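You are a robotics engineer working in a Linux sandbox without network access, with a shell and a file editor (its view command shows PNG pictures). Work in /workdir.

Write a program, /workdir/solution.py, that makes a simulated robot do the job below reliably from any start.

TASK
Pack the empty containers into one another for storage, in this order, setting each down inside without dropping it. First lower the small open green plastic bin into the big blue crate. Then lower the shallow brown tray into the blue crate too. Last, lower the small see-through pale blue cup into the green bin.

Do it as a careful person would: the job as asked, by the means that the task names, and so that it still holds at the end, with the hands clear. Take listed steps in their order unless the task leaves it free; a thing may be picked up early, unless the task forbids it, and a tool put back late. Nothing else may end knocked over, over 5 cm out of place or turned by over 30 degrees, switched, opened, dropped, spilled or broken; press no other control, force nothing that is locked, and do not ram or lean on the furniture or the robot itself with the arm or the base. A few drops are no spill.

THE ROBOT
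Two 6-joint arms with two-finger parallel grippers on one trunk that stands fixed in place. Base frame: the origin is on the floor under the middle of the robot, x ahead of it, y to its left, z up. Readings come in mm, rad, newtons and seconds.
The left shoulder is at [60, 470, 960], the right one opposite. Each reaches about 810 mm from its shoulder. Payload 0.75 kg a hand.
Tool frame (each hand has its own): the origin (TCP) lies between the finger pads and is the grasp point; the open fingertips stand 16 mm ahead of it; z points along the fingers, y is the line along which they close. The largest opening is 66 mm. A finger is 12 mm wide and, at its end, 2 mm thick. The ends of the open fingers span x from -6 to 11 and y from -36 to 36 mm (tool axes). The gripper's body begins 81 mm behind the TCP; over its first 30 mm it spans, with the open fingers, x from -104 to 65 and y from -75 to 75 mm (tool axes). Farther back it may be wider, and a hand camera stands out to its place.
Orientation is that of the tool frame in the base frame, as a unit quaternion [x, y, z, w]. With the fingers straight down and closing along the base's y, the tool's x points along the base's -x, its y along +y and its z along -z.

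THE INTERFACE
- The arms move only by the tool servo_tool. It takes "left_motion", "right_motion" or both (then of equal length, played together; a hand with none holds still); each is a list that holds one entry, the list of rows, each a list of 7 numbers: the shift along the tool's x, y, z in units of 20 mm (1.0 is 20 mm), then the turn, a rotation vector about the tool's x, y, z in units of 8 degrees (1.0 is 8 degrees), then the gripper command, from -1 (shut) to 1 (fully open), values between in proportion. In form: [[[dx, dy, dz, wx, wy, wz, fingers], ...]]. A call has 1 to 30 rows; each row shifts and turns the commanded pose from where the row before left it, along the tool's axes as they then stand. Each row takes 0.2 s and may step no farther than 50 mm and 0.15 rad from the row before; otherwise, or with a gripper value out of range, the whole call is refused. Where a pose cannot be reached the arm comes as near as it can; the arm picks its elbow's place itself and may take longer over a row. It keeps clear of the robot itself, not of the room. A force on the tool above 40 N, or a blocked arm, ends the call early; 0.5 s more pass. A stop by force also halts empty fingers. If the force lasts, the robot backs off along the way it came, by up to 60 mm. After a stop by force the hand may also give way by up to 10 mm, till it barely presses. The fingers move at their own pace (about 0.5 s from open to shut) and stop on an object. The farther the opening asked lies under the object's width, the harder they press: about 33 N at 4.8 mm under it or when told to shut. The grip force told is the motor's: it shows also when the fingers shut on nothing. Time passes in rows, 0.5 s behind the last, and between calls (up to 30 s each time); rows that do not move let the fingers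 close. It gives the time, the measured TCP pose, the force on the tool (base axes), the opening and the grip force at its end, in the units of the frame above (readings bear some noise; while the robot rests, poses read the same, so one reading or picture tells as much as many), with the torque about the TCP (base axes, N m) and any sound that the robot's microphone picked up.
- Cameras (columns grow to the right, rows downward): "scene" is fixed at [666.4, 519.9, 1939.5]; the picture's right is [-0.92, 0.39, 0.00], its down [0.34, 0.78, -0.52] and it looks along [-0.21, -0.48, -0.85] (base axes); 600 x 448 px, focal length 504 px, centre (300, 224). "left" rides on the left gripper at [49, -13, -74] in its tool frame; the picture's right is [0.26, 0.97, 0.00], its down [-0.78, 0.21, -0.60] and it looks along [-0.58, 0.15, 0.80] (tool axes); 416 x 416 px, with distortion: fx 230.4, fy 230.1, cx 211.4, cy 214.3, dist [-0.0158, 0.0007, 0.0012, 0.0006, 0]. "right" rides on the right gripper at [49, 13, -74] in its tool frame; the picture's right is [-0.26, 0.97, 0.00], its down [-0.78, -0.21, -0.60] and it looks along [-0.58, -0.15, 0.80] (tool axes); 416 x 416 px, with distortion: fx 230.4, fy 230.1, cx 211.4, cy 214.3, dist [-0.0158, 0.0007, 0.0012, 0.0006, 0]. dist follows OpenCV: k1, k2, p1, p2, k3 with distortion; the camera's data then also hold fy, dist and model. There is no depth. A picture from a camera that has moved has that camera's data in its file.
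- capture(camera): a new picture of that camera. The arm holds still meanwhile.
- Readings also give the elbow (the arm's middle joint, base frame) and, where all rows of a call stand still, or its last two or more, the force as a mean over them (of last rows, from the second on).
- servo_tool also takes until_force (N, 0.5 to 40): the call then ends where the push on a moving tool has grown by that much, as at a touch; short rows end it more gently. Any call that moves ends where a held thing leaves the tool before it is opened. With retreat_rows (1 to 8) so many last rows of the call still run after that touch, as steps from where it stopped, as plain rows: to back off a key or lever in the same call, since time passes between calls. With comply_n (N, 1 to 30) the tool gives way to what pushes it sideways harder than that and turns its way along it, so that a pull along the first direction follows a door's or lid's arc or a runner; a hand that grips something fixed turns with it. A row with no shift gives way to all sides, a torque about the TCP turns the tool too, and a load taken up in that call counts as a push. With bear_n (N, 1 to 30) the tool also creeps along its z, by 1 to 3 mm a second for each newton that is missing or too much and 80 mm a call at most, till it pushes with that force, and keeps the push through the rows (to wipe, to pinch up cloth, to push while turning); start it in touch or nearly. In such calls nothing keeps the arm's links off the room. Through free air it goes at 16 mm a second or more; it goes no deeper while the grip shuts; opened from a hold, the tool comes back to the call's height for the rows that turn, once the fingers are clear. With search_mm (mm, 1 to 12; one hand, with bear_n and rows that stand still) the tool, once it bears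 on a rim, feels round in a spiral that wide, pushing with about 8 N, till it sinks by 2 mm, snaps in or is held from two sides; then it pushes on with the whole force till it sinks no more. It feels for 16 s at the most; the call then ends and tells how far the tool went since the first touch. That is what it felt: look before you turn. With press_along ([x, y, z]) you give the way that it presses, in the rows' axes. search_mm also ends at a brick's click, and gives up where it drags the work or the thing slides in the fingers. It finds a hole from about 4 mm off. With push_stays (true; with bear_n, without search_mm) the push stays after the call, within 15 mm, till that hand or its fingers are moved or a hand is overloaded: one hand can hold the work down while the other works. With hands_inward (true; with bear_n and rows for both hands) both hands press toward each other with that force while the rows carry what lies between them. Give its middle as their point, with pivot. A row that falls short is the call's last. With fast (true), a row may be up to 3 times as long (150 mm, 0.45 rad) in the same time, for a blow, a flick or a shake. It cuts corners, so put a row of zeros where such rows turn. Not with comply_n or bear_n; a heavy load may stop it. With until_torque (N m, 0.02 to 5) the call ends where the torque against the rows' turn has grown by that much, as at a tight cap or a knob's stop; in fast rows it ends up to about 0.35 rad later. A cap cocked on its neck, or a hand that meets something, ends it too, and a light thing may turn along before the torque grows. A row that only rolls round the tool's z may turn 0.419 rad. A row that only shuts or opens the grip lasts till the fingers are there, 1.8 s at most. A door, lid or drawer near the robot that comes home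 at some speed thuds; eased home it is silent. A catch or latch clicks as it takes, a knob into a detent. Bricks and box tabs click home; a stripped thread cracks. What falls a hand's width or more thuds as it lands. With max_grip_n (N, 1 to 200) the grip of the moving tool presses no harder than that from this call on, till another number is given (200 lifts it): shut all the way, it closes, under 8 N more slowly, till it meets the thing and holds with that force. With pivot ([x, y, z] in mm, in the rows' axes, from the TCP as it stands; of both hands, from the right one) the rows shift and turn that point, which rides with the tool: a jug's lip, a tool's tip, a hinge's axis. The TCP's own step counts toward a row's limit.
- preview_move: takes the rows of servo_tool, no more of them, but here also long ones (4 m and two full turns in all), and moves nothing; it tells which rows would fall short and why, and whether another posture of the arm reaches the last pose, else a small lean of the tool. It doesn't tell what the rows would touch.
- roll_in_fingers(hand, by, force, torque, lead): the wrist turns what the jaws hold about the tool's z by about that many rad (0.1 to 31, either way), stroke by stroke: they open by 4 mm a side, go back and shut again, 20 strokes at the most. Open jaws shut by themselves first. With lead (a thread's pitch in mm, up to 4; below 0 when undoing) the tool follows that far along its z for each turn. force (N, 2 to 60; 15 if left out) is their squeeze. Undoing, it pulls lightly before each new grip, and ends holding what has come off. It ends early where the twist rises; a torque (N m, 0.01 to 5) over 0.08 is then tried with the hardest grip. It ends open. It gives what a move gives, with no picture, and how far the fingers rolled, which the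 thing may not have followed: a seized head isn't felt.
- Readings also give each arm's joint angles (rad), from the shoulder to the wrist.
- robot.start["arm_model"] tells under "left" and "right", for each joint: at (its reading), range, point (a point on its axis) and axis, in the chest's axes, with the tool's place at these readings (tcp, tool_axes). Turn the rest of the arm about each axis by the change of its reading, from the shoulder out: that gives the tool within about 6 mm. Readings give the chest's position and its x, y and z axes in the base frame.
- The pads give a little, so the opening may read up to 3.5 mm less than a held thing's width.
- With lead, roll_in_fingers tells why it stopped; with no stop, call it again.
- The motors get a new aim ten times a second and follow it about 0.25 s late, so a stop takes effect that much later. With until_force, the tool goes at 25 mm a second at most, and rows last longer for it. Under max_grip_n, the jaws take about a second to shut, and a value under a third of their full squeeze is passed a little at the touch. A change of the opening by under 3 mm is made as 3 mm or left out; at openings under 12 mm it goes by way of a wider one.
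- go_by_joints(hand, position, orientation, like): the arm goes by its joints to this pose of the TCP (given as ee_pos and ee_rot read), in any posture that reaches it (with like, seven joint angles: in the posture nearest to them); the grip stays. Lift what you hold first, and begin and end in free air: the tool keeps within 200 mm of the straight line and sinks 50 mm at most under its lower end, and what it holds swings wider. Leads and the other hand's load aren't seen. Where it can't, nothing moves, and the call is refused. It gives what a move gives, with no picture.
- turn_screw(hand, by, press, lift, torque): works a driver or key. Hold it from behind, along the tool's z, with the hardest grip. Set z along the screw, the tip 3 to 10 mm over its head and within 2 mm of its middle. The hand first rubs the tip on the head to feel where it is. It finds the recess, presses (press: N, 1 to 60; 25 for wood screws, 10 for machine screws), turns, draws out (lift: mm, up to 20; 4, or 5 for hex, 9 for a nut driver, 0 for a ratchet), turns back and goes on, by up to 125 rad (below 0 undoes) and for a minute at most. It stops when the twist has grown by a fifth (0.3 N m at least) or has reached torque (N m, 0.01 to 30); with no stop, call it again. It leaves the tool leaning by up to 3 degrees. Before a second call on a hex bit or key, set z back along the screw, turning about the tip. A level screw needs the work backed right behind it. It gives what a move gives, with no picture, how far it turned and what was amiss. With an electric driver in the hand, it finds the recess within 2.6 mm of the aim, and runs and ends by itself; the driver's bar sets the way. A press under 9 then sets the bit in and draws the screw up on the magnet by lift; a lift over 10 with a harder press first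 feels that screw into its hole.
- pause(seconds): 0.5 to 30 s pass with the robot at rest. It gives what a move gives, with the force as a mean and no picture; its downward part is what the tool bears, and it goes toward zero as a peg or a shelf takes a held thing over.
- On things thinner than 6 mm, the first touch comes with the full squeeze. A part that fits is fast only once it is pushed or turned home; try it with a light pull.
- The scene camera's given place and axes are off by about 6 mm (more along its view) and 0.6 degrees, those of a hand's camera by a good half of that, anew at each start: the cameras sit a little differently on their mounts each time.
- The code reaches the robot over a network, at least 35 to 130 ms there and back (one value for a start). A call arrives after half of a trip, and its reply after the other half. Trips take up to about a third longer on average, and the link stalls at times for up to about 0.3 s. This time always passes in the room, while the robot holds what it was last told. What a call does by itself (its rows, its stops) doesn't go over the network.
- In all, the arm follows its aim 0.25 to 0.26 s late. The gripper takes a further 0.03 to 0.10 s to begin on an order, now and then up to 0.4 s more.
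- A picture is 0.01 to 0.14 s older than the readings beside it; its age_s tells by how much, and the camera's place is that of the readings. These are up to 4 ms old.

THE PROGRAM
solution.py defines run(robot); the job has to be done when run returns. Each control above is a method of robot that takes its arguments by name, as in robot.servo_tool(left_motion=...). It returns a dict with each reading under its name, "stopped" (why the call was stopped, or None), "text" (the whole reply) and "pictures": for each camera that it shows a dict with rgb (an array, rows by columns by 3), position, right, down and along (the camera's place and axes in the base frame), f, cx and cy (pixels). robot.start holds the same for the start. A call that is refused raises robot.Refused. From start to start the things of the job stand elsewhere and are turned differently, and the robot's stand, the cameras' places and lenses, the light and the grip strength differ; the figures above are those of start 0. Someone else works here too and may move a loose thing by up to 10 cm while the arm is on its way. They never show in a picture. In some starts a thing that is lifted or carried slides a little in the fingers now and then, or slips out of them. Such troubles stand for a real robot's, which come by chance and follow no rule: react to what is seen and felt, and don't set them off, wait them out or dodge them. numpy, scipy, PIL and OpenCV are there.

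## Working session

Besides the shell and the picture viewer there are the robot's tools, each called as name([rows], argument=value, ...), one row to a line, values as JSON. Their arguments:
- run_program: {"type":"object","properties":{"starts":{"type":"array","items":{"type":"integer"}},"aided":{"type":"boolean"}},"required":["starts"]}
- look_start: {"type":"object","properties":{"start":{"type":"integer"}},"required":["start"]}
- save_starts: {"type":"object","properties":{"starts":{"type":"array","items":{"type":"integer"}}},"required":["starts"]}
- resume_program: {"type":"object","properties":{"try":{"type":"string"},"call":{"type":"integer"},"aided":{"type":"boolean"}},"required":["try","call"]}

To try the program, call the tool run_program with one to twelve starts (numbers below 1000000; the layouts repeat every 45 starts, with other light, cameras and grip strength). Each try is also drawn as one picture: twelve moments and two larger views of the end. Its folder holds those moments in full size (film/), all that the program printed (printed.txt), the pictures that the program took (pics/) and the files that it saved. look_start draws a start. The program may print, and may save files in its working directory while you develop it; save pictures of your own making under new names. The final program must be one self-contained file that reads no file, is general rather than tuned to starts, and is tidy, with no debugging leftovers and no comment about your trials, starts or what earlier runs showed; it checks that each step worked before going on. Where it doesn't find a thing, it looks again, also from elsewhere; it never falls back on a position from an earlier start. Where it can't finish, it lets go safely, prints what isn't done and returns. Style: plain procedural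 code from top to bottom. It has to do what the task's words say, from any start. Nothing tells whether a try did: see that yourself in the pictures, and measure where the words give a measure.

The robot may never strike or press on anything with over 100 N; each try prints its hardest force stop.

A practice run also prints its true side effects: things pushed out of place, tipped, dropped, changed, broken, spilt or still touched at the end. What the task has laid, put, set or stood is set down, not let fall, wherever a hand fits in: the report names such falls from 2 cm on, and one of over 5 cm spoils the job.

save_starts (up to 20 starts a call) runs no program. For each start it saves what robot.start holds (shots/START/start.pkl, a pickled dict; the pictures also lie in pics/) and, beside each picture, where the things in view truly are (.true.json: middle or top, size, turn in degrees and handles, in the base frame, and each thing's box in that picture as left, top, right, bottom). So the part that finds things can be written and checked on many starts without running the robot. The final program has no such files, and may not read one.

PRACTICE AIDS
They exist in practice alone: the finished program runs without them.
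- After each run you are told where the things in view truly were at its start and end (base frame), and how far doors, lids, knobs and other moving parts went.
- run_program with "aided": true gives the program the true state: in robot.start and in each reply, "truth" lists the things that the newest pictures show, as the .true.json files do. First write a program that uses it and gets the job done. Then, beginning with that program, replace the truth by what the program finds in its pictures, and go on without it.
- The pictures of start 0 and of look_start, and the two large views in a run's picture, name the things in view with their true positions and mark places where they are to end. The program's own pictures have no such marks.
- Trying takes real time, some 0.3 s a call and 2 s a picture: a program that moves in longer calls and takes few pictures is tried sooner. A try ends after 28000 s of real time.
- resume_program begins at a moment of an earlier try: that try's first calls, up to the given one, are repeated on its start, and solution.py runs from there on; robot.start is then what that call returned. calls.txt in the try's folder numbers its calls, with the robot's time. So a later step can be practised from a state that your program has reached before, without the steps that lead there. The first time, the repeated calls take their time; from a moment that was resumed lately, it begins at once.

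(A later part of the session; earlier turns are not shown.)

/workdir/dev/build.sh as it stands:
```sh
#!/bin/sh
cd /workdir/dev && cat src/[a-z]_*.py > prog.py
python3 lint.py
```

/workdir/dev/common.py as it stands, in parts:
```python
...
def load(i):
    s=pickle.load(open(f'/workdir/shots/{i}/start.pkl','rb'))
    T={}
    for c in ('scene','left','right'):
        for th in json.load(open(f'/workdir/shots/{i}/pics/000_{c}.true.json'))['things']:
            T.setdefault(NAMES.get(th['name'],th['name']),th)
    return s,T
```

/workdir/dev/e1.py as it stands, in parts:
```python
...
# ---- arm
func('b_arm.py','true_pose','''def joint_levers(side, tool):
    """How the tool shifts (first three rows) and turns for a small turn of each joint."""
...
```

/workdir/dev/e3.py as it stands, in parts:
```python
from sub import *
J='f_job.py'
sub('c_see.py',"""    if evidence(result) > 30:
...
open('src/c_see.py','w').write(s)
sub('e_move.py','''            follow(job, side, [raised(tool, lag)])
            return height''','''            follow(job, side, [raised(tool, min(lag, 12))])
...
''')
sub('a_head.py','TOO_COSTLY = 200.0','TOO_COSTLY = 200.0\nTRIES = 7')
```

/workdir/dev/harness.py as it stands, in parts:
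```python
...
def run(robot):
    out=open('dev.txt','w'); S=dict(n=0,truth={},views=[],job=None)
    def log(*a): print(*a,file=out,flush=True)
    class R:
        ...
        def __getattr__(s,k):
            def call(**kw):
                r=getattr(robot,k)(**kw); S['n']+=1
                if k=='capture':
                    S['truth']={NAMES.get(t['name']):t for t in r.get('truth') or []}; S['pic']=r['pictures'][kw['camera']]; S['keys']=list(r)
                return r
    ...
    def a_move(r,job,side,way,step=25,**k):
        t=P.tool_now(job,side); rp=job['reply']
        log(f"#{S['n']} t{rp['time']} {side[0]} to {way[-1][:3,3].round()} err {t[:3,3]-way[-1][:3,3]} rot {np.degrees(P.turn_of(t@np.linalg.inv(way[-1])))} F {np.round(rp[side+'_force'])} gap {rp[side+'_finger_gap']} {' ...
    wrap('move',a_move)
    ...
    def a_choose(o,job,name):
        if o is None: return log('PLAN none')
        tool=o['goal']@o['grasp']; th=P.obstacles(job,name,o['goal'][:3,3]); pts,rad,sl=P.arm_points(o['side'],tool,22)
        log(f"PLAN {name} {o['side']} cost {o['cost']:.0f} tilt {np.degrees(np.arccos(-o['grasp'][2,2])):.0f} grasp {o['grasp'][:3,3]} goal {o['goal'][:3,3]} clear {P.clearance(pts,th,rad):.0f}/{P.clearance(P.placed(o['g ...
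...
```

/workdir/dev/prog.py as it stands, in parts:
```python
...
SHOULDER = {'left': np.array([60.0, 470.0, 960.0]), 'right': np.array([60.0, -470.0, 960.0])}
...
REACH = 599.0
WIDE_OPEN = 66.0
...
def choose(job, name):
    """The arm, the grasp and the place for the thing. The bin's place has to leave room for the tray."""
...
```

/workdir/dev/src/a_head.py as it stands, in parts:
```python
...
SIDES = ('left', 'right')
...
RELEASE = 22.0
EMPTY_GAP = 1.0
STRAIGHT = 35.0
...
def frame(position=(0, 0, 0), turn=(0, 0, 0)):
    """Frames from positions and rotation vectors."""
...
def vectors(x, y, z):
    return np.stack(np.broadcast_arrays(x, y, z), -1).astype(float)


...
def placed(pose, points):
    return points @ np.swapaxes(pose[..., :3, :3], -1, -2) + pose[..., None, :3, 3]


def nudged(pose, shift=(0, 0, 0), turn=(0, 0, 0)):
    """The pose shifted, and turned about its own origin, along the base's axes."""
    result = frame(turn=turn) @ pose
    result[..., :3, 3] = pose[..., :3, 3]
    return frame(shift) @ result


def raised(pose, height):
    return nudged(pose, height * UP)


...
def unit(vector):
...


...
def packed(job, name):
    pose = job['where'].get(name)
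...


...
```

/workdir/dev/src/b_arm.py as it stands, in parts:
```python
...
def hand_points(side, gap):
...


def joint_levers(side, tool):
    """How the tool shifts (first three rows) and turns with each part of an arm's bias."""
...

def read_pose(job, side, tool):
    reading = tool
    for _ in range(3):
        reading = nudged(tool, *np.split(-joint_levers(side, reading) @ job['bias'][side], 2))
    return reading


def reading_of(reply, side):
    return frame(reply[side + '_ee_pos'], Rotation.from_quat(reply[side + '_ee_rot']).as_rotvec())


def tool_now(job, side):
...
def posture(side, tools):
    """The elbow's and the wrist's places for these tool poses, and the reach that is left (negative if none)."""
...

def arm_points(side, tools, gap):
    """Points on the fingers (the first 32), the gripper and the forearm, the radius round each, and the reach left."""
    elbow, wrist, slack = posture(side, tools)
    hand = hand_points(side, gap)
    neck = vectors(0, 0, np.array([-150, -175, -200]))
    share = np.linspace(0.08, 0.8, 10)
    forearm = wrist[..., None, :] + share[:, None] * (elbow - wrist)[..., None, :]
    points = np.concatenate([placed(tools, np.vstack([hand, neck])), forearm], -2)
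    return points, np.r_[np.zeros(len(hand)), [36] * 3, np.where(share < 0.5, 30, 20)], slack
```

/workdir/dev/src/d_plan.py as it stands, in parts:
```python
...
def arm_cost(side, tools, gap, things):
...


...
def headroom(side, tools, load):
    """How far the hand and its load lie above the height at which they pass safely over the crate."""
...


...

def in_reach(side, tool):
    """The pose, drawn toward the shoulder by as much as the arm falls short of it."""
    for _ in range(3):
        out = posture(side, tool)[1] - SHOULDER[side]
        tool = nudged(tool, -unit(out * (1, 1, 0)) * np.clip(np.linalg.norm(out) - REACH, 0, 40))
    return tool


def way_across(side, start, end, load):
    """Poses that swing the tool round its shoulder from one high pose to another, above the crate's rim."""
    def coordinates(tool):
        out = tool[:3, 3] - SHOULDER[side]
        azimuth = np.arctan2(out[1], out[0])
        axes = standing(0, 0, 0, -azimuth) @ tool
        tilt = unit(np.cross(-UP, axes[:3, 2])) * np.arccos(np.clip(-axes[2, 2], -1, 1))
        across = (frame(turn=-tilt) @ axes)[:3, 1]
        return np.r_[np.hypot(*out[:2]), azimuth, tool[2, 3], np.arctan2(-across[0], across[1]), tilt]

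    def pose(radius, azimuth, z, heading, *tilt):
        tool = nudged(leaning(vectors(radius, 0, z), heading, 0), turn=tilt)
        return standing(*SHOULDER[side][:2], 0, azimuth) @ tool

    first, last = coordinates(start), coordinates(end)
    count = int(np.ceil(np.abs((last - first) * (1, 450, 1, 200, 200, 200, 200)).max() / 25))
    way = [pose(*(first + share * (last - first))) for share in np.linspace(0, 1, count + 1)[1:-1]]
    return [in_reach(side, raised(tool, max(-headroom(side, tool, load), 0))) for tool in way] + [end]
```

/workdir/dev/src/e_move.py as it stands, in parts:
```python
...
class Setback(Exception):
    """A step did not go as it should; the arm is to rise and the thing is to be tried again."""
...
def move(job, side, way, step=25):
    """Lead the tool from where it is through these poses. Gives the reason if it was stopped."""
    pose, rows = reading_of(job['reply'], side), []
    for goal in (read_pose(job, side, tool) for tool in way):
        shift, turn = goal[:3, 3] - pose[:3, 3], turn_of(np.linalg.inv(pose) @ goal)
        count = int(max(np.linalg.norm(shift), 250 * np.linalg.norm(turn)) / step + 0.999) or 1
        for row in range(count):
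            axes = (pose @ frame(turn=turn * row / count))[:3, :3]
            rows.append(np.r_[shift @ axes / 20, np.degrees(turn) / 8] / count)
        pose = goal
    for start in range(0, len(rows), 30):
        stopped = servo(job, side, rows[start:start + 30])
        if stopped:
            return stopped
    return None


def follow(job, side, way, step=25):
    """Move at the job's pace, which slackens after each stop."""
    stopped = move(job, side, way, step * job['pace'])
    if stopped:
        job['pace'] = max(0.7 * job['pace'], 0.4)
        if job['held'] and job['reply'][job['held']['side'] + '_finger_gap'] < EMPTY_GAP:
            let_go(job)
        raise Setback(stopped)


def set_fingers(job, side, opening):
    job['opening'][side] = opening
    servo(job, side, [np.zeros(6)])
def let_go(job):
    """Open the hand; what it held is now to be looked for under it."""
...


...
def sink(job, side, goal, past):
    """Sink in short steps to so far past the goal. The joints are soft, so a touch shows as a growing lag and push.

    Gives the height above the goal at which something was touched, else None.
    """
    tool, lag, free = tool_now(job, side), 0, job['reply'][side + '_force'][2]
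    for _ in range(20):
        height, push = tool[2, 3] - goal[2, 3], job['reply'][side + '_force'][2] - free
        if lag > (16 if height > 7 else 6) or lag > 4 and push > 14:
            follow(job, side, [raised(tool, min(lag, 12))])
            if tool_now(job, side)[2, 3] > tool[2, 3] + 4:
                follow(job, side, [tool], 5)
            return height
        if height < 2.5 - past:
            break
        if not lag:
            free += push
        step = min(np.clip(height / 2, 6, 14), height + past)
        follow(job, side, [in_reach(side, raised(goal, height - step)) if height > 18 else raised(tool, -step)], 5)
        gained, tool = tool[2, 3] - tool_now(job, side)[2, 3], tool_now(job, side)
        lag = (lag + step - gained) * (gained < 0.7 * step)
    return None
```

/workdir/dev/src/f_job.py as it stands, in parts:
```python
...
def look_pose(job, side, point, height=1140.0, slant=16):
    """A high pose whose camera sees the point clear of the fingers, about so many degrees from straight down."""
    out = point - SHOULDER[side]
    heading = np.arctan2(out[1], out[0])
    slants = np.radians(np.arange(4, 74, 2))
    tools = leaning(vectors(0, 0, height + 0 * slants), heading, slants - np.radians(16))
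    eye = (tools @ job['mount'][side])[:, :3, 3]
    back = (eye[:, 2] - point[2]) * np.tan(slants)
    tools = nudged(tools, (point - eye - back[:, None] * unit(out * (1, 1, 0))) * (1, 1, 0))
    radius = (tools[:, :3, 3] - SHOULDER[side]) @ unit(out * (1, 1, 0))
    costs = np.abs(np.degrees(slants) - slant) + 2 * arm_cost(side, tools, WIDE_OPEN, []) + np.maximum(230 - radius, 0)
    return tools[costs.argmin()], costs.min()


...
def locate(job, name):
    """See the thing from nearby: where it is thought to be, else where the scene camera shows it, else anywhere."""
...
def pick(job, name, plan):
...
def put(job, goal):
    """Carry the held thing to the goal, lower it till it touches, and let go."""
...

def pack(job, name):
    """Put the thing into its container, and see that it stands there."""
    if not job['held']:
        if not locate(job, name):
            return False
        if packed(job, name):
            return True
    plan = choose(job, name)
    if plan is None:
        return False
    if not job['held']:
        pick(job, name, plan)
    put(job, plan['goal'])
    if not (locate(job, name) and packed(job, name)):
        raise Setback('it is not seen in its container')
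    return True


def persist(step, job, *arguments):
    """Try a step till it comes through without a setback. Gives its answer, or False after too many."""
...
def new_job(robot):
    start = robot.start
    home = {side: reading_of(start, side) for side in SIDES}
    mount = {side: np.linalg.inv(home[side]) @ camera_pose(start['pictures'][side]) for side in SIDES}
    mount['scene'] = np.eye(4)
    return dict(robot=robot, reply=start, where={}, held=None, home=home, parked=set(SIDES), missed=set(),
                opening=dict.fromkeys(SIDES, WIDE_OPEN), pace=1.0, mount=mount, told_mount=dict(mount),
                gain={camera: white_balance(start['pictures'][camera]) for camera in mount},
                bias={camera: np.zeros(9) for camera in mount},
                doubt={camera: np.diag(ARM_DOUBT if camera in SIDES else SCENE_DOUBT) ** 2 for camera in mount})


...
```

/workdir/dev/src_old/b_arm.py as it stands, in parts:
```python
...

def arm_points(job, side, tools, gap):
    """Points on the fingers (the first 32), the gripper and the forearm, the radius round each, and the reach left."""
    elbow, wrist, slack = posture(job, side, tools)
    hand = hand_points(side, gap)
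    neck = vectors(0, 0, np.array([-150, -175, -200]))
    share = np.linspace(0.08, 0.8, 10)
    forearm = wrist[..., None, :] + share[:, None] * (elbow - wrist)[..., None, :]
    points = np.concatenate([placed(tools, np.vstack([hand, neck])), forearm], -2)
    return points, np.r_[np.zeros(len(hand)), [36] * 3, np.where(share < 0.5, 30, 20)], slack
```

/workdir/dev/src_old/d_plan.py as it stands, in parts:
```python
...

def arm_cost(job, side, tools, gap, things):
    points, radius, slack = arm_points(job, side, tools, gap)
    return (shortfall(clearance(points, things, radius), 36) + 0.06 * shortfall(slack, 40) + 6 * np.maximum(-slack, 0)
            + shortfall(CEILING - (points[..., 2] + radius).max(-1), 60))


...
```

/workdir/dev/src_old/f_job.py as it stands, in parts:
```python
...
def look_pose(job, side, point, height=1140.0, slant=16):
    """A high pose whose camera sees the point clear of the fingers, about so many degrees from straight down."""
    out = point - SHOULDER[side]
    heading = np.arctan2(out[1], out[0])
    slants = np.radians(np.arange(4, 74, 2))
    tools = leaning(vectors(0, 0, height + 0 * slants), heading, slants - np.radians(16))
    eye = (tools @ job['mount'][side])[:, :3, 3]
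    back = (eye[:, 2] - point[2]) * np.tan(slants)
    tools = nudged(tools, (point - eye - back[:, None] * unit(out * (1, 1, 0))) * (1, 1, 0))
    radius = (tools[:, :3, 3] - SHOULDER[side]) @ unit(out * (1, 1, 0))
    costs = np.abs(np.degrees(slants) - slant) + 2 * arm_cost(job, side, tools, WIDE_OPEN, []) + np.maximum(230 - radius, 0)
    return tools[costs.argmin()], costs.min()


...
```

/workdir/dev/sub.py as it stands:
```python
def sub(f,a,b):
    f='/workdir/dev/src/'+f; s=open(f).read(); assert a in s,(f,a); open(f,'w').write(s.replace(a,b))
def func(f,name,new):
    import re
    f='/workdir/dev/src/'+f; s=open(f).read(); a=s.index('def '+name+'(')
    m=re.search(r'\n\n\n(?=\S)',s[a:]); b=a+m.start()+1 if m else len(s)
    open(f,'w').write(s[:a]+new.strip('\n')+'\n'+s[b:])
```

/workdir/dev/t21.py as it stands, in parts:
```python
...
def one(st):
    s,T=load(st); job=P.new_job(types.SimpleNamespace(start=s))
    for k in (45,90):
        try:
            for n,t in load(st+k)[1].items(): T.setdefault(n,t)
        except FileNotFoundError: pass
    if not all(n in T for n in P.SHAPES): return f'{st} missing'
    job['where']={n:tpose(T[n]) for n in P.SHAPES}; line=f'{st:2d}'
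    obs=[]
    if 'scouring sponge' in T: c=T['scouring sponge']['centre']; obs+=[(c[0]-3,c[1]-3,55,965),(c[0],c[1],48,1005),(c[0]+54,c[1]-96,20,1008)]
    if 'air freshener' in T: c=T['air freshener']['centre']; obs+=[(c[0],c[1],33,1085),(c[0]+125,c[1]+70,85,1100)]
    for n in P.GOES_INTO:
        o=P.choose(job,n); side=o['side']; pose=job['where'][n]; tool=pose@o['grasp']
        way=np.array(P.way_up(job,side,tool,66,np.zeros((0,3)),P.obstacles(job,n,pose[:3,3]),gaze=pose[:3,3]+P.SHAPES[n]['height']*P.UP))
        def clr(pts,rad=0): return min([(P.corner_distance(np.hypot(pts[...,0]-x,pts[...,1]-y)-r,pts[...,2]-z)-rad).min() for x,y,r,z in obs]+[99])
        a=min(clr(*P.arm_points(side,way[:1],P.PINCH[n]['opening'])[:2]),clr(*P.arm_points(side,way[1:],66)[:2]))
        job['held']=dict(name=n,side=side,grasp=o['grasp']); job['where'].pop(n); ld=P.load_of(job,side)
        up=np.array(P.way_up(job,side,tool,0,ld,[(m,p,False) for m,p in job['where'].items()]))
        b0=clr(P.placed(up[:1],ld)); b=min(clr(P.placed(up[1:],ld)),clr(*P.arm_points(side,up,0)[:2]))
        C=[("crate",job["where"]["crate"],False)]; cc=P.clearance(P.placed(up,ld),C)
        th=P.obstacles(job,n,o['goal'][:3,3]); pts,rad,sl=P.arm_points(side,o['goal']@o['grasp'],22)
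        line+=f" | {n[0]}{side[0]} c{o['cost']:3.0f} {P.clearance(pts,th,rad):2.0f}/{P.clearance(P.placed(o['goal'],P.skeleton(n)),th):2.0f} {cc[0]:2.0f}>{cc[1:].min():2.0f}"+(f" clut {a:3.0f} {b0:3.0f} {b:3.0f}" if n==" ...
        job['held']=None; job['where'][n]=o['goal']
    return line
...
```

```bash
cd /workdir/dev; grep -h calibrated ../runs/019_start17/dev.txt; python3 - <<'E'
from sub import *
import re
func('b_arm.py','arm_points','''
def arm_points(job, side, tools, gap):
    """Points on the fingers (the first 32), the gripper and the forearm, the radius round each, and the reach left."""
    shift = job['bias'][side][:3]
    elbow, wrist, slack = posture(side, frame(-shift) @ tools)
    hand = hand_points(side, gap)
    neck = vectors(0, 0, np.array([-150, -175, -200]))
    share = np.linspace(0.08, 0.8, 10)
    forearm = shift + wrist[..., None, :] + share[:, None] * (elbow - wrist)[..., None, :]
    points = np.concatenate([placed(tools, np.vstack([hand, neck])), forearm], -2)
    return points, np.r_[np.zeros(len(hand)), [36] * 3, np.where(share < 0.5, 30, 20)], slack
''')
func('b_arm.py','read_pose','''
def read_pose(job, side, tool):
    """The reading at which the tool is at this pose, or as near to it as the arm reaches."""
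    reading = tool
    for _ in range(3):
        reading = nudged(tool, *np.split(-joint_levers(side, reading) @ job['bias'][side], 2))
    for _ in range(3):
        out = posture(side, reading)[1] - SHOULDER[side]
        reading = nudged(reading, -unit(out * (1, 1, 0)) * np.clip(np.linalg.norm(out) - REACH - 1, 0, 40))
    return reading
''')
for f in ('d_plan.py','f_job.py'):
    s=open('src/'+f).read()
    s=s.replace('arm_cost(side,','arm_cost(job, side,').replace('arm_points(side,','arm_points(job, side,')
    open('src/'+f,'w').write(s)
s=open('src/d_plan.py').read(); a=s.index('def in_reach'); b=s.index('def way_across'); open('src/d_plan.py','w').write(s[:a]+s[b:])
sub('d_plan.py',"[in_reach(side, raised(tool, max(-headroom(side, tool, load), 0))) for tool in way]","[raised(tool, max(-headroom(side, tool, load), 0)) for tool in way]")
sub('e_move.py',"[in_reach(side, raised(goal, height - step)) if","[raised(goal, height - step) if")
sub('f_job.py',"""    costs = np.abs(np.degrees(slants) - slant) + 2 * arm_cost(job, side, tools, WIDE_OPEN, []) + np.maximum(230 - radius, 0)
""","""    costs = np.abs(np.degrees(slants) - slant) + np.maximum(230 - radius, 0)
    costs += 2 * arm_cost(job, side, tools, WIDE_OPEN, [])
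""")
sub('e_move.py',"""            return stopped
    return None
""","""            return stopped
    if np.linalg.norm(pose[:3, 3] - job['reply'][side + '_ee_pos']) > 60:
        return 'the arm fell short'
    return None
""")
sub('e_move.py',"Gives the reason if it was stopped.","Gives the reason if it didn't get there.")
E
./build.sh; sed -i "s/P.arm_points(o\['side'\]/P.arm_points(job,o['side']/" harness.py; sed -i "s/P.arm_points(side/P.arm_points(job,side/g" t21.py; sed -i "s/ gap {rp\[side+'_finger_gap'\]} / gap {rp[side+'_finger_gap']} span {np.linalg.norm(P.posture(side,P.reading_of(rp,side))[1]-P.SHOULDER[side]):.0f} /" harness.py; grep -n "span" harness.py | cut -c1-80
```

```text
  calibrated True [-3.5 -2.4 -0.1] [ 0.2  0.   0.  -1.  -0.6 -2.5]
  calibrated True [-5.8 -4.6 -0.1] [ 0.1 -0.3 -0.1  1.  -1.  -0. ]
55:        log(f"#{S['n']} t{rp['time']} {side[0]} to {way[-1][:3,3].round()} er
```

run_program(starts=[17,27,29,31,34,47,49,59,108,113], aided=true)

```text
start 17: the program ran to its end; ended at 206 s after 130 calls; force stops 0; side effects: none; picture: runs/020_start17/film.png
truly, at the start (base frame, mm): capsule box middle [394.0, -375.0, 935.0], turned 157.0 degrees; can box middle [520.0, 37.0, 994.0], turned -90.0 degrees; finds tray middle [467.0, 338.0, 921.0], turned -132.0 degrees; dosing cup middle [583.0, -372.0, 939.0], turned -80.0 degrees; room light switch middle [245.0, -690.0, 1174.0], turned to 10.0 degrees (shut -10.0, open 10.0); freshener button middle [618.0, -622.0, 1079.0], slid to -0.0 (shut 0.0, open 4.0); scouring sponge middle [628.0, 349.0, 987.0]; air freshener middle [618.0, -622.0, 989.0], turned -125.0 degrees; dish cloth middle [641.0, 349.0, 953.0], its own corners [[640.0, 397.0, 946.0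], [634.0, 391.0, 947.0], [569.0, 376.0, 941.0], [585.0, 381.0, 950.0]], 38% lying open; sponge middle [625.0, 340.0, 928.0]; tap spout middle [731.0, 536.0, 1105.0], turned to -37.0 degrees (shut -37.0, open 20.0)
truly, at the end (base frame, mm): capsule box middle [542.0, -44.0, 943.0], turned -179.0 degrees; can box middle [520.0, 37.0, 994.0], turned -90.0 degrees; finds tray middle [476.0, 132.0, 925.0], turned -1.0 degrees; dosing cup middle [558.0, -56.0, 951.0], turned -77.0 degrees; freshener button middle [618.0, -622.0, 1079.0], slid to -0.0 (shut 0.0, open 4.0); scouring sponge middle [628.0, 349.0, 987.0]; air freshener middle [618.0, -622.0, 989.0], turned -125.0 degrees; dish cloth middle [641.0, 349.0, 953.0], its own corners [[640.0, 397.0, 946.0], [634.0, 391.0, 947.0], [569.0, 376.0, 941.0], [585.0, 381.0, 950.0]], 38% lying open; sponge middle [625.0, 340.0, 928.0]; tap spout middle [731.0, 536.0, 1105.0], turned to -37.0 degrees (shut -37.0, open 20.0)
truly, parts that move: room light switch turns from -10 (shut) to 10 (open) degrees: 10 at the start, 10 to 10 on the way, 10 at the end; freshener button slides from 0 (shut) to 4 (open) mm: -0 at the start, -0 to -0 on the way, -0 at the end; tap spout turns from -37 (shut) to 20 (open) degrees: -37 at the start, -37 to -37 on the way, -37 at the end; cold tap turns from 0 (shut) to 90 (open) degrees: 0 at the start, 0 to 0 on the way, 0 at the end; hot tap turns from 0 (shut) to 90 (open) degrees: -0 at the start, -0 to -0 on the way, -0 at the end; boiler spur switch turns from -10 (shut) to 10 (open) degrees: 10 at the start, 10 to 10 on the way, 10 at the end
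Setback in pack: it is not where it was
calls 130 real 238

start 27: the program ran to its end; ended at 187 s after 120 calls; force stops 0; side effects: none; picture: runs/020_start27/film.png
truly, at the start (base frame, mm): capsule box middle [401.0, -365.0, 935.0], turned 36.0 degrees; can box middle [536.0, 48.0, 994.0], turned -94.0 degrees; finds tray middle [446.0, 388.0, 921.0], turned 3.0 degrees; dosing cup middle [578.0, -296.0, 939.0], turned -87.0 degrees; freshener button middle [618.0, -622.0, 1079.0], slid to -0.0 (shut 0.0, open 4.0); scouring sponge middle [628.0, 349.0, 987.0]; air freshener middle [618.0, -622.0, 989.0], turned -125.0 degrees; dish cloth middle [641.0, 349.0, 953.0], its own corners [[640.0, 397.0, 946.0], [634.0, 391.0, 947.0], [569.0, 376.0, 941.0], [585.0, 381.0, 950.0]], 38% lying open; sponge middle [625.0, 340.0, 928.0]; tap spout middle [731.0, 536.0, 1105.0], turned to -37.0 degrees (shut -37.0, open 20.0)
truly, at the end (base frame, mm): capsule box middle [548.0, -30.0, 943.0], turned -5.0 degrees; can box middle [536.0, 48.0, 994.0], turned -94.0 degrees; finds tray middle [580.0, 133.0, 925.0], turned -1.0 degrees; dosing cup middle [565.0, -36.0, 951.0], turned -77.0 degrees; freshener button middle [618.0, -622.0, 1079.0], slid to -0.0 (shut 0.0, open 4.0); air freshener middle [618.0, -622.0, 989.0], turned -125.0 degrees; scouring sponge middle [628.0, 349.0, 987.0]; dish cloth middle [641.0, 349.0, 953.0], its own corners [[640.0, 397.0, 946.0], [634.0, 391.0, 947.0], [569.0, 376.0, 941.0], [585.0, 381.0, 950.0]], 38% lying open; sponge middle [625.0, 340.0, 928.0]
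truly, parts that move: freshener button slides from 0 (shut) to 4 (open) mm: -0 at the start, -0 to -0 on the way, -0 at the end; tap spout turns from -37 (shut) to 20 (open) degrees: -37 at the start, -37 to -37 on the way, -37 at the end; cold tap turns from 0 (shut) to 90 (open) degrees: 0 at the start, 0 to 0 on the way, 0 at the end; hot tap turns from 0 (shut) to 90 (open) degrees: -0 at the start, -0 to -0 on the way, -0 at the end; boiler spur switch turns from -10 (shut) to 10 (open) degrees: 10 at the start, 10 to 10 on the way, 10 at the end; room light switch turns from -10 (shut) to 10 (open) degrees: 10 at the start, 10 to 10 on the way, 10 at the end
calls 120 real 239

start 29: the program ran to its end; ended at 177 s after 121 calls; force stops 0; side effects: none; picture: runs/020_start29/film.png
truly, at the start (base frame, mm): capsule box middle [418.0, -308.0, 935.0], turned -159.0 degrees; can box middle [520.0, 37.0, 994.0], turned -90.0 degrees; finds tray middle [442.0, 372.0, 921.0], turned 173.0 degrees; dosing cup middle [582.0, -206.0, 939.0], turned 0.0 degrees; freshener button middle [618.0, -622.0, 1079.0], slid to -0.0 (shut 0.0, open 4.0); scouring sponge middle [628.0, 349.0, 987.0]; air freshener middle [618.0, -622.0, 989.0], turned -125.0 degrees; dish cloth middle [641.0, 349.0, 953.0], its own corners [[640.0, 397.0, 946.0], [634.0, 391.0, 947.0], [569.0, 376.0, 941.0], [585.0, 381.0, 950.0]], 38% lying open; sponge middle [625.0, 340.0, 928.0]; tap spout middle [731.0, 536.0, 1105.0], turned to -37.0 degrees (shut -37.0, open 20.0)
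truly, at the end (base frame, mm): capsule box middle [538.0, -41.0, 943.0], turned 179.0 degrees; can box middle [520.0, 37.0, 994.0], turned -90.0 degrees; finds tray middle [550.0, 125.0, 925.0], turned -180.0 degrees; dosing cup middle [556.0, -39.0, 951.0], turned -12.0 degrees; freshener button middle [618.0, -622.0, 1079.0], slid to -0.0 (shut 0.0, open 4.0); air freshener middle [618.0, -622.0, 989.0], turned -125.0 degrees; scouring sponge middle [628.0, 349.0, 987.0]; dish cloth middle [641.0, 349.0, 953.0], its own corners [[640.0, 397.0, 946.0], [634.0, 391.0, 947.0], [569.0, 376.0, 941.0], [585.0, 381.0, 950.0]], 38% lying open; sponge middle [625.0, 340.0, 928.0]
truly, parts that move: freshener button slides from 0 (shut) to 4 (open) mm: -0 at the start, -0 to -0 on the way, -0 at the end; tap spout turns from -37 (shut) to 20 (open) degrees: -37 at the start, -37 to -37 on the way, -37 at the end; cold tap turns from 0 (shut) to 90 (open) degrees: 0 at the start, 0 to 0 on the way, 0 at the end; hot tap turns from 0 (shut) to 90 (open) degrees: -0 at the start, -0 to -0 on the way, -0 at the end; boiler spur switch turns from -10 (shut) to 10 (open) degrees: 10 at the start, 10 to 10 on the way, 10 at the end
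calls 121 real 207

start 31: the program ran to its end; ended at 178 s after 121 calls; force stops 0; side effects: none; picture: runs/020_start31/film.png
truly, at the start (base frame, mm): capsule box middle [366.0, -464.0, 935.0], turned 0.0 degrees; can box middle [508.0, -68.0, 994.0], turned 2.0 degrees; finds tray middle [460.0, 252.0, 921.0], turned -81.0 degrees; dosing cup middle [620.0, -313.0, 939.0], turned 17.0 degrees; freshener button middle [618.0, -722.0, 1079.0], slid to -0.0 (shut 0.0, open 4.0); scouring sponge middle [628.0, 249.0, 987.0]; tap spout middle [731.0, 436.0, 1105.0], turned to -37.0 degrees (shut -37.0, open 20.0); air freshener middle [618.0, -722.0, 989.0], turned -125.0 degrees
truly, at the end (base frame, mm): capsule box middle [581.0, -107.0, 943.0], turned 71.0 degrees; can box middle [508.0, -68.0, 994.0], turned 2.0 degrees; finds tray middle [450.0, -38.0, 925.0], turned -111.0 degrees; dosing cup middle [581.0, -93.0, 951.0], turned 1.0 degrees; freshener button middle [618.0, -722.0, 1079.0], slid to -0.0 (shut 0.0, open 4.0); tap spout middle [731.0, 436.0, 1105.0], turned to -37.0 degrees (shut -37.0, open 20.0); scouring sponge middle [628.0, 249.0, 987.0]; air freshener middle [618.0, -722.0, 989.0], turned -125.0 degrees
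truly, parts that move: freshener button slides from 0 (shut) to 4 (open) mm: -0 at the start, -0 to -0 on the way, -0 at the end; tap spout turns from -37 (shut) to 20 (open) degrees: -37 at the start, -37 to -37 on the way, -37 at the end; second filling valve turns from 0 (shut) to 90 (open) degrees: -0 at the start, -0 to -0 on the way, -0 at the end; cold tap turns from 0 (shut) to 90 (open) degrees: 0 at the start, 0 to 0 on the way, 0 at the end; hot tap turns from 0 (shut) to 90 (open) degrees: -0 at the start, -0 to -0 on the way, -0 at the end; boiler spur switch turns from -10 (shut) to 10 (open) degrees: 10 at the start, 10 to 10 on the way, 10 at the end; room light switch turns from -10 (shut) to 10 (open) degrees: 10 at the start, 10 to 10 on the way, 10 at the end
calls 121 real 201

start 34: the program ran to its end; ended at 182 s after 118 calls; force stops 0; side effects: none; picture: runs/020_start34/film.png
truly, at the start (base frame, mm): capsule box middle [394.0, -380.0, 935.0], turned 5.0 degrees; can box middle [462.0, 53.0, 994.0], turned -100.0 degrees; finds tray middle [396.0, 357.0, 921.0], turned -95.0 degrees; dosing cup middle [564.0, -342.0, 939.0], turned 101.0 degrees; room light switch middle [195.0, -690.0, 1174.0], turned to 10.0 degrees (shut -10.0, open 10.0); freshener button middle [568.0, -622.0, 1079.0], slid to -0.0 (shut 0.0, open 4.0); scouring sponge middle [578.0, 349.0, 987.0]; air freshener middle [568.0, -622.0, 989.0], turned -125.0 degrees; dish cloth middle [591.0, 349.0, 953.0], its own corners [[590.0, 397.0, 946.0], [584.0, 391.0, 947.0], [519.0, 376.0, 941.0], [535.0, 381.0, 950.0]], 38% lying open; sponge middle [575.0, 340.0, 928.0]; tap spout middle [681.0, 536.0, 1105.0], turned to -37.0 degrees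 (shut -37.0, open 20.0); liner pack middle [705.0, -555.0, 1099.0]; lid middle [632.0, 253.0, 997.0], turned -100.0 degrees; caddy lid middle [715.0, -550.0, 1080.0], turned -122.0 degrees; pine oil bottle middle [632.0, 253.0, 959.0], turned -100.0 degrees
truly, at the end (base frame, mm): capsule box middle [490.0, -31.0, 943.0], turned -9.0 degrees; can box middle [462.0, 53.0, 994.0], turned -100.0 degrees; finds tray middle [451.0, 168.0, 925.0], turned -10.0 degrees; dosing cup middle [500.0, -31.0, 951.0], turned 97.0 degrees; room light switch middle [195.0, -690.0, 1174.0], turned to 10.0 degrees (shut -10.0, open 10.0); freshener button middle [568.0, -622.0, 1079.0], slid to -0.0 (shut 0.0, open 4.0); scouring sponge middle [578.0, 349.0, 987.0]; air freshener middle [568.0, -622.0, 989.0], turned -125.0 degrees; dish cloth middle [591.0, 349.0, 953.0], its own corners [[590.0, 397.0, 946.0], [584.0, 391.0, 947.0], [519.0, 376.0, 941.0], [535.0, 381.0, 950.0]], 38% lying open; sponge middle [575.0, 340.0, 928.0]; liner pack middle [705.0, -555.0, 1099.0]; lid middle [632.0, 253.0, 997.0], turned -100.0 degrees; caddy lid middle [715.0, -550.0, 1080.0], turned -122.0 degrees; pine oil bottle middle [632.0, 253.0, 959.0], turned -100.0 degrees
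truly, parts that move: room light switch turns from -10 (shut) to 10 (open) degrees: 10 at the start, 10 to 10 on the way, 10 at the end; freshener button slides from 0 (shut) to 4 (open) mm: -0 at the start, -0 to -0 on the way, -0 at the end; tap spout turns from -37 (shut) to 20 (open) degrees: -37 at the start, -37 to -37 on the way, -37 at the end; cold tap turns from 0 (shut) to 90 (open) degrees: 0 at the start, 0 to 0 on the way, 0 at the end; boiler spur switch turns from -10 (shut) to 10 (open) degrees: 10 at the start, 10 to 10 on the way, 10 at the end
calls 118 real 243

start 47: the program ran to its end; ended at 209 s after 129 calls; force stops 0; side effects: none; picture: runs/020_start47/film.png
truly, at the start (base frame, mm): capsule box middle [447.0, -314.0, 935.0], turned -158.0 degrees; can box middle [568.0, 82.0, 994.0], turned 5.0 degrees; finds tray middle [540.0, 380.0, 921.0], turned 6.0 degrees; dosing cup middle [606.0, -196.0, 939.0], turned -124.0 degrees; freshener button middle [668.0, -572.0, 1079.0], slid to -0.0 (shut 0.0, open 4.0); air freshener middle [668.0, -572.0, 989.0], turned -125.0 degrees; scouring sponge middle [678.0, 399.0, 987.0]; sponge middle [675.0, 390.0, 928.0]; dish cloth middle [691.0, 399.0, 953.0], its own corners [[690.0, 447.0, 946.0], [684.0, 441.0, 947.0], [619.0, 426.0, 941.0], [635.0, 431.0, 950.0]], 38% lying open
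truly, at the end (base frame, mm): capsule box middle [549.0, 3.0, 943.0], turned -176.0 degrees; can box middle [569.0, 82.0, 994.0], turned 5.0 degrees; finds tray middle [617.0, 164.0, 925.0], turned 10.0 degrees; dosing cup middle [543.0, -9.0, 951.0], turned -125.0 degrees; freshener button middle [668.0, -572.0, 1079.0], slid to -0.0 (shut 0.0, open 4.0); air freshener middle [668.0, -572.0, 989.0], turned -125.0 degrees; scouring sponge middle [678.0, 399.0, 988.0]
truly, parts that move: freshener button slides from 0 (shut) to 4 (open) mm: -0 at the start, -0 to -0 on the way, -0 at the end; tap spout turns from -37 (shut) to 20 (open) degrees: -37 at the start, -37 to -37 on the way, -37 at the end; cold tap turns from 0 (shut) to 90 (open) degrees: 0 at the start, 0 to 0 on the way, 0 at the end; hot tap turns from 0 (shut) to 90 (open) degrees: -0 at the start, -0 to -0 on the way, -0 at the end; boiler spur switch turns from -10 (shut) to 10 (open) degrees: 10 at the start, 10 to 10 on the way, 10 at the end; room light switch turns from -10 (shut) to 10 (open) degrees: 10 at the start, 10 to 10 on the way, 10 at the end
Setback in pack: it does not show where it was
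calls 129 real 272

start 49: the program ran to its end; ended at 205 s after 125 calls; force stops 0; side effects: none; picture: runs/020_start49/film.png
truly, at the start (base frame, mm): capsule box middle [402.0, -314.0, 935.0], turned -92.0 degrees; can box middle [562.0, 87.0, 994.0], turned 1.0 degrees; finds tray middle [515.0, 415.0, 921.0], turned 89.0 degrees; dosing cup middle [663.0, -176.0, 939.0], turned -157.0 degrees; freshener button middle [668.0, -572.0, 1079.0], slid to -0.0 (shut 0.0, open 4.0); air freshener middle [668.0, -572.0, 989.0], turned -125.0 degrees; scouring sponge middle [678.0, 399.0, 987.0]; sponge middle [675.0, 390.0, 928.0]; dish cloth middle [691.0, 399.0, 953.0], its own corners [[690.0, 447.0, 946.0], [684.0, 441.0, 947.0], [619.0, 426.0, 941.0], [635.0, 431.0, 950.0]], 38% lying open
truly, at the end (base frame, mm): capsule box middle [581.0, 41.0, 943.0], turned 56.0 degrees; can box middle [562.0, 87.0, 994.0], turned 1.0 degrees; finds tray middle [436.0, 152.0, 925.0], turned -88.0 degrees; dosing cup middle [555.0, 9.0, 951.0], turned -149.0 degrees; freshener button middle [668.0, -572.0, 1079.0], slid to -0.0 (shut 0.0, open 4.0); air freshener middle [668.0, -572.0, 989.0], turned -125.0 degrees; scouring sponge middle [678.0, 399.0, 987.0]; sponge middle [675.0, 390.0, 928.0]; dish cloth middle [691.0, 399.0, 953.0], its own corners [[690.0, 447.0, 946.0], [684.0, 441.0, 947.0], [619.0, 426.0, 941.0], [635.0, 431.0, 950.0]], 38% lying open
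truly, parts that move: freshener button slides from 0 (shut) to 4 (open) mm: -0 at the start, -0 to -0 on the way, -0 at the end; tap spout turns from -37 (shut) to 20 (open) degrees: -37 at the start, -37 to -37 on the way, -37 at the end; cold tap turns from 0 (shut) to 90 (open) degrees: 0 at the start, 0 to 0 on the way, 0 at the end; hot tap turns from 0 (shut) to 90 (open) degrees: -0 at the start, -0 to -0 on the way, -0 at the end; room light switch turns from -10 (shut) to 10 (open) degrees: 10 at the start, 10 to 10 on the way, 10 at the end; boiler spur switch turns from -10 (shut) to 10 (open) degrees: 10 at the start, 10 to 10 on the way, 10 at the end
calls 125 real 249

start 59: the program ran to its end; ended at 184 s after 122 calls; force stops 0; side effects: none; picture: runs/020_start59/film.png
truly, at the start (base frame, mm): capsule box middle [421.0, -323.0, 935.0], turned 64.0 degrees; can box middle [538.0, 84.0, 994.0], turned 4.0 degrees; finds tray middle [497.0, 439.0, 921.0], turned 168.0 degrees; dosing cup middle [639.0, -209.0, 939.0], turned 95.0 degrees; room light switch middle [295.0, -640.0, 1174.0], turned to 10.0 degrees (shut -10.0, open 10.0); freshener button middle [668.0, -572.0, 1079.0], slid to -0.0 (shut 0.0, open 4.0); scouring sponge middle [678.0, 399.0, 987.0]; air freshener middle [668.0, -572.0, 989.0], turned -125.0 degrees; sponge middle [675.0, 390.0, 928.0]; dish cloth middle [691.0, 399.0, 953.0], its own corners [[690.0, 447.0, 946.0], [684.0, 441.0, 947.0], [619.0, 426.0, 941.0], [635.0, 431.0, 950.0]], 38% lying open
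truly, at the end (base frame, mm): capsule box middle [530.0, 14.0, 943.0], turned 178.0 degrees; can box middle [538.0, 84.0, 994.0], turned 4.0 degrees; finds tray middle [591.0, 169.0, 925.0], turned -177.0 degrees; dosing cup middle [539.0, 10.0, 951.0], turned 85.0 degrees; room light switch middle [295.0, -640.0, 1174.0], turned to 10.0 degrees (shut -10.0, open 10.0); freshener button middle [668.0, -572.0, 1079.0], slid to -0.0 (shut 0.0, open 4.0); air freshener middle [668.0, -572.0, 989.0], turned -125.0 degrees; scouring sponge middle [678.0, 399.0, 987.0]
truly, parts that move: room light switch turns from -10 (shut) to 10 (open) degrees: 10 at the start, 10 to 10 on the way, 10 at the end; freshener button slides from 0 (shut) to 4 (open) mm: -0 at the start, -0 to -0 on the way, -0 at the end; tap spout turns from -37 (shut) to 20 (open) degrees: -37 at the start, -37 to -37 on the way, -37 at the end; cold tap turns from 0 (shut) to 90 (open) degrees: 0 at the start, 0 to 0 on the way, 0 at the end; hot tap turns from 0 (shut) to 90 (open) degrees: -0 at the start, -0 to -0 on the way, -0 at the end; boiler spur switch turns from -10 (shut) to 10 (open) degrees: 10 at the start, 10 to 10 on the way, 10 at the end
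calls 122 real 250

start 108: the program ran to its end; ended at 180 s after 119 calls; force stops 0; side effects: none; picture: runs/020_start108/film.png
truly, at the start (base frame, mm): capsule box middle [423.0, -273.0, 935.0], turned 140.0 degrees; can box middle [566.0, 83.0, 994.0], turned -177.0 degrees; finds tray middle [530.0, 355.0, 921.0], turned 150.0 degrees; dosing cup middle [656.0, -295.0, 939.0], turned -32.0 degrees; freshener button middle [668.0, -572.0, 1079.0], slid to -0.0 (shut 0.0, open 4.0); air freshener middle [668.0, -572.0, 989.0], turned -125.0 degrees; scouring sponge middle [678.0, 399.0, 987.0]; sponge middle [675.0, 390.0, 928.0]; dish cloth middle [691.0, 399.0, 953.0], its own corners [[690.0, 447.0, 946.0], [684.0, 441.0, 947.0], [619.0, 426.0, 941.0], [635.0, 431.0, 950.0]], 38% lying open
truly, at the end (base frame, mm): capsule box middle [550.0, 12.0, 943.0], turned 176.0 degrees; can box middle [566.0, 83.0, 994.0], turned -177.0 degrees; finds tray middle [588.0, 170.0, 925.0], turned -177.0 degrees; dosing cup middle [555.0, 9.0, 951.0], turned -24.0 degrees; freshener button middle [668.0, -572.0, 1079.0], slid to -0.0 (shut 0.0, open 4.0); air freshener middle [668.0, -572.0, 989.0], turned -125.0 degrees; scouring sponge middle [678.0, 399.0, 987.0]
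truly, parts that move: freshener button slides from 0 (shut) to 4 (open) mm: -0 at the start, -0 to -0 on the way, -0 at the end; cold tap turns from 0 (shut) to 90 (open) degrees: 0 at the start, 0 to 0 on the way, 0 at the end; tap spout turns from -37 (shut) to 20 (open) degrees: -37 at the start, -37 to -37 on the way, -37 at the end; boiler spur switch turns from -10 (shut) to 10 (open) degrees: 10 at the start, 10 to 10 on the way, 10 at the end; room light switch turns from -10 (shut) to 10 (open) degrees: 10 at the start, 10 to 10 on the way, 10 at the end
calls 119 real 231

start 113: the program ran to its end; ended at 175 s after 116 calls; force stops 0; side effects: none; picture: runs/020_start113/film.png
truly, at the start (base frame, mm): capsule box middle [411.0, -661.0, 935.0], turned 83.0 degrees; can box middle [550.0, -257.0, 994.0], turned -179.0 degrees; finds tray middle [498.0, 60.0, 921.0], turned -81.0 degrees; dosing cup middle [586.0, -582.0, 939.0], turned -38.0 degrees
truly, at the end (base frame, mm): capsule box middle [463.0, -232.0, 943.0], turned -89.0 degrees; can box middle [550.0, -257.0, 994.0], turned -179.0 degrees; finds tray middle [650.0, -251.0, 925.0], turned -90.0 degrees; dosing cup middle [455.0, -216.0, 951.0], turned 68.0 degrees
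truly, parts that move: tap spout turns from -37 (shut) to 20 (open) degrees: -37 at the start, -37 to -37 on the way, -37 at the end; cold tap turns from 0 (shut) to 90 (open) degrees: 0 at the start, 0 to 0 on the way, 0 at the end; hot tap turns from 0 (shut) to 90 (open) degrees: -0 at the start, -0 to -0 on the way, -0 at the end; boiler spur switch turns from -10 (shut) to 10 (open) degrees: 10 at the start, 10 to 10 on the way, 10 at the end; freshener button slides from 0 (shut) to 4 (open) mm: -0 at the start, -0 to -0 on the way, -0 at the end
calls 116 real 219
```

```bash
cd /workdir/dev; python3 sm.py 020; grep -ho "span [0-9]*" ../runs/020_*/dev.txt | sort | uniq -c | tail -5
```

```text
start17 
  bin r c3 t18 30/34: 35/.97 48/1 !!pack: it is not where it was 
  bin r c4 t21 32/36: 42/1 27/1 g2.2 H(0,0,5 12/12) >(-1,0,1 11) T3 
  tray l c8 t9 32/35: 44/.98 38/.97 T-1 g2.0 H(0,-1,0 20/21) >(-0,-0,0 20) T1 
  cup r c7 t26 27/27: 66/1 56/.98 g4.0 H(4,0,5 14/16) >(-1,4,3 16) T-1
start27 
  bin r c6 t21 30/39: 30/1 27/1 g2.1 H(-0,0,4 13/13) >(0,-2,1 12) T3 
  tray l c1 t3 35/37: 59/1 43/1 T-1 g1.9 H(2,-0,2 12/11) >(1,0,-0 11) T-2 
  cup r c8 t28 28/26: 62/1 58/.98 g4.6 H(4,0,4 15/17) >(1,2,3 17) T0
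start29 
  bin r c4 t12 29/39: 42/1 37/.97 g2.1 H(-2,-2,4 14/13) T4 
  tray l c0 t0 35/43: 59/1 44/1 T-2 g2.0 H(1,-1,2 10/10) T0 
  cup r c11 t31 25/27: 65/1 56/.97 g6.0 H(1,1,3 10/17) T-0
start31 
  bin r c12 t12 32/24: 67/1 56/1 g2.1 H(-2,-1,2 10/11) >(1,-4,0 8) T1 
  tray l c16 t24 19/21: 51/.93 32/.86 T-1 g2.1 H(2,3,0 22/23) >(3,2,1 22) T0 
  cup r c9 t28 30/27: 66/1 54/1 g3.4 H(2,7,2 13/17) T-0
start34 
  bin r c1 t6 33/36: 43/1 38/1 g2.2 H(-2,1,2 16/16) >(-2,-1,-0 16) T1 
  tray l c3 t24 31/34: 51/1 38/1 T0 g2.5 H(-3,1,3 0/1) >(0,0,1 1) T0 
  cup r c4 t15 30/28: 68/.99 54/.99 g4.2 H(2,-0,-2 13/20) T-1
start47 
  bin r c46 t30 6/28: 44/1 ?bin@r12 !!pack: it does not show where it was 
  bin r c51 t27 6/20: 42/.98 27/1 g2.1 H(-2,3,2 34/34) >(0,0,3 34) T1 
  tray l c5 t15 28/30: 47/1 25/.89 T-2 g2.1 H(0,-0,-0 13/13) >(1,0,-1 13) T-1 
  cup r c19 t31 16/26: 64/1 56/1 g5.5 H(4,0,5 25/28) >(1,3,3 28) T-2
start49 
  bin r c46 t36 10/22: 42/.89 39/.78 g2.2 H(-1,1,3 19/19) >(2,-2,-0 18) T0 
  tray l c16 t0 24/16: 41/1 36/1 T-2 g2.0 H(0,-4,1 27/27) T-0 
  cup r c41 t40 9/18: 57/1 53/.97 g5.0 H(5,1,1 18/26) >(1,2,1 24) T-0
start59 
  bin r c32 t24 12/26: 35/1 31/.97 g2.1 H(-1,1,3 22/22) T0 
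  tray l c2 t3 28/31: 59/.98 42/1 T-1 g2.1 H(1,-0,0 14/13) T-1 
  cup r c18 t34 17/27: 64/1 57/.98 g4.2 H(3,1,2 16/20) T-0
start108 
  bin r c42 t30 7/22: 45/1 29/1 g2.0 H(1,0,5 34/34) >(-0,1,2 34) T1 
  tray l c3 t0 29/28: 59/1 45/1 T-1 g2.0 H(1,-0,0 12/12) >(1,-1,-2 11) T-1 
  cup r c22 t34 14/28: 58/1 57/.98 g6.2 H(2,-2,-0 16/21) T-0
start113 
  bin r c0 t0 64/36: 40/1 32/1 g2.0 H(0,0,6 6/7) >(0,-2,2 9) T4 
  tray r c56 t24 33/38: 43/.98 39/1 T0 g2.0 H(0,-1,1 8/8) >(-2,1,2 9) T0 
  cup r c1 t9 35/29: 77/.99 56/.98 g3.1 H(7,4,1 10/16) T-1
     14 span 597
     19 span 598
     16 span 599
     18 span 600
     11 span 601
```

```bash
cd /workdir/dev; python3 - <<'E'
from sub import *
func('e_move.py','follow','''
def follow(job, side, way, step=25):
    """Move at the job's pace, which slackens after each stop, and feel whether what was held is still there."""
    stopped, held = move(job, side, way, step * job['pace']), job['held']
    if held and job['reply'][held['side'] + '_finger_gap'] < EMPTY_GAP:
        job['fallen'].add(held['name'])
        let_go(job)
        raise Setback(f"the {held['name']} has slipped out of the fingers")
    if stopped:
        job['pace'] = max(0.7 * job['pace'], 0.4)
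        raise Setback(stopped)
''')
func('f_job.py','pack','''
def pack(job, name):
    """Put the thing into its container, and see that it stands there. If it fell in, it is set down afresh."""
    if not job['held']:
        if not locate(job, name):
            return False
        if packed(job, name) and name not in job['fallen']:
            return True
        job['fallen'].discard(name)
    plan = choose(job, name)
    if plan is None:
        return packed(job, name)
    if not job['held']:
        pick(job, name, plan)
    put(job, plan['goal'])
    if not (locate(job, name) and packed(job, name)):
        raise Setback('it is not seen in its container')
    return True
''')
sub('f_job.py',"""    return dict(robot=robot, reply=start, where={}, held=None, home=home, parked=set(SIDES), missed=set(),
""","""    return dict(robot=robot, reply=start, where={}, held=None, missed=set(), fallen=set(), home=home, parked=set(SIDES),
""")
sub('a_head.py','EMPTY_GAP = 1.0','EMPTY_GAP = 0.8')
s=open('harness.py').read()
s=s.replace("""                r=getattr(robot,k)(**kw); S['n']+=1
""","""                h=S['job'] and S['job']['held']
                if k=='servo_tool' and h and INJ and h['name']==INJ[0] and h['side']+'_motion' in kw:
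                    S['k']=S.get('k',0)+1
                    if S['k']==INJ[1]:
                        key=h['side']+'_motion'; rows=kw[key][0]; robot.servo_tool(**{key:[rows[:max(1,int(len(rows)*INJ[2]))]]})
                        robot.servo_tool(**{key:[[[0]*6+[-.5]]*2]}); r=robot.servo_tool(**{key:[[[0]*6+[-1]]]}); log('SAY INJECTED',INJ,r[h['side']+'_ee_pos']); r['stopped']='injected'; return r
                r=getattr(robot,k)(**kw); S['n']+=1
""")
s=s.replace("""    def log(*a)""","""    INJ=None
    try:
        import json,fcntl
        with open('/workdir/dev/inject.json','r+') as f:
            fcntl.flock(f,fcntl.LOCK_EX); L=json.load(f)
            if L: INJ=L.pop(0); f.seek(0); f.truncate(); json.dump(L,f)
    except OSError as e: print(e)
    def log(*a)""")
open('harness.py','w').write(s)
E
./build.sh; echo '[["bin",2,0.5],["bin",3,0.95],["tray",2,0.6],["tray",5,0.9],["cup",2,0.3],["cup",6,0.9]]' > inject.json; chmod 666 inject.json; grep -h "gap" ../runs/0[12]*/dev.txt | grep -o "gap [0-9.]*" | sort -k2 -n | uniq -c | head -4
```

```text
      2 gap 1.6
     44 gap 1.8
    110 gap 1.9
    196 gap 2.0
```

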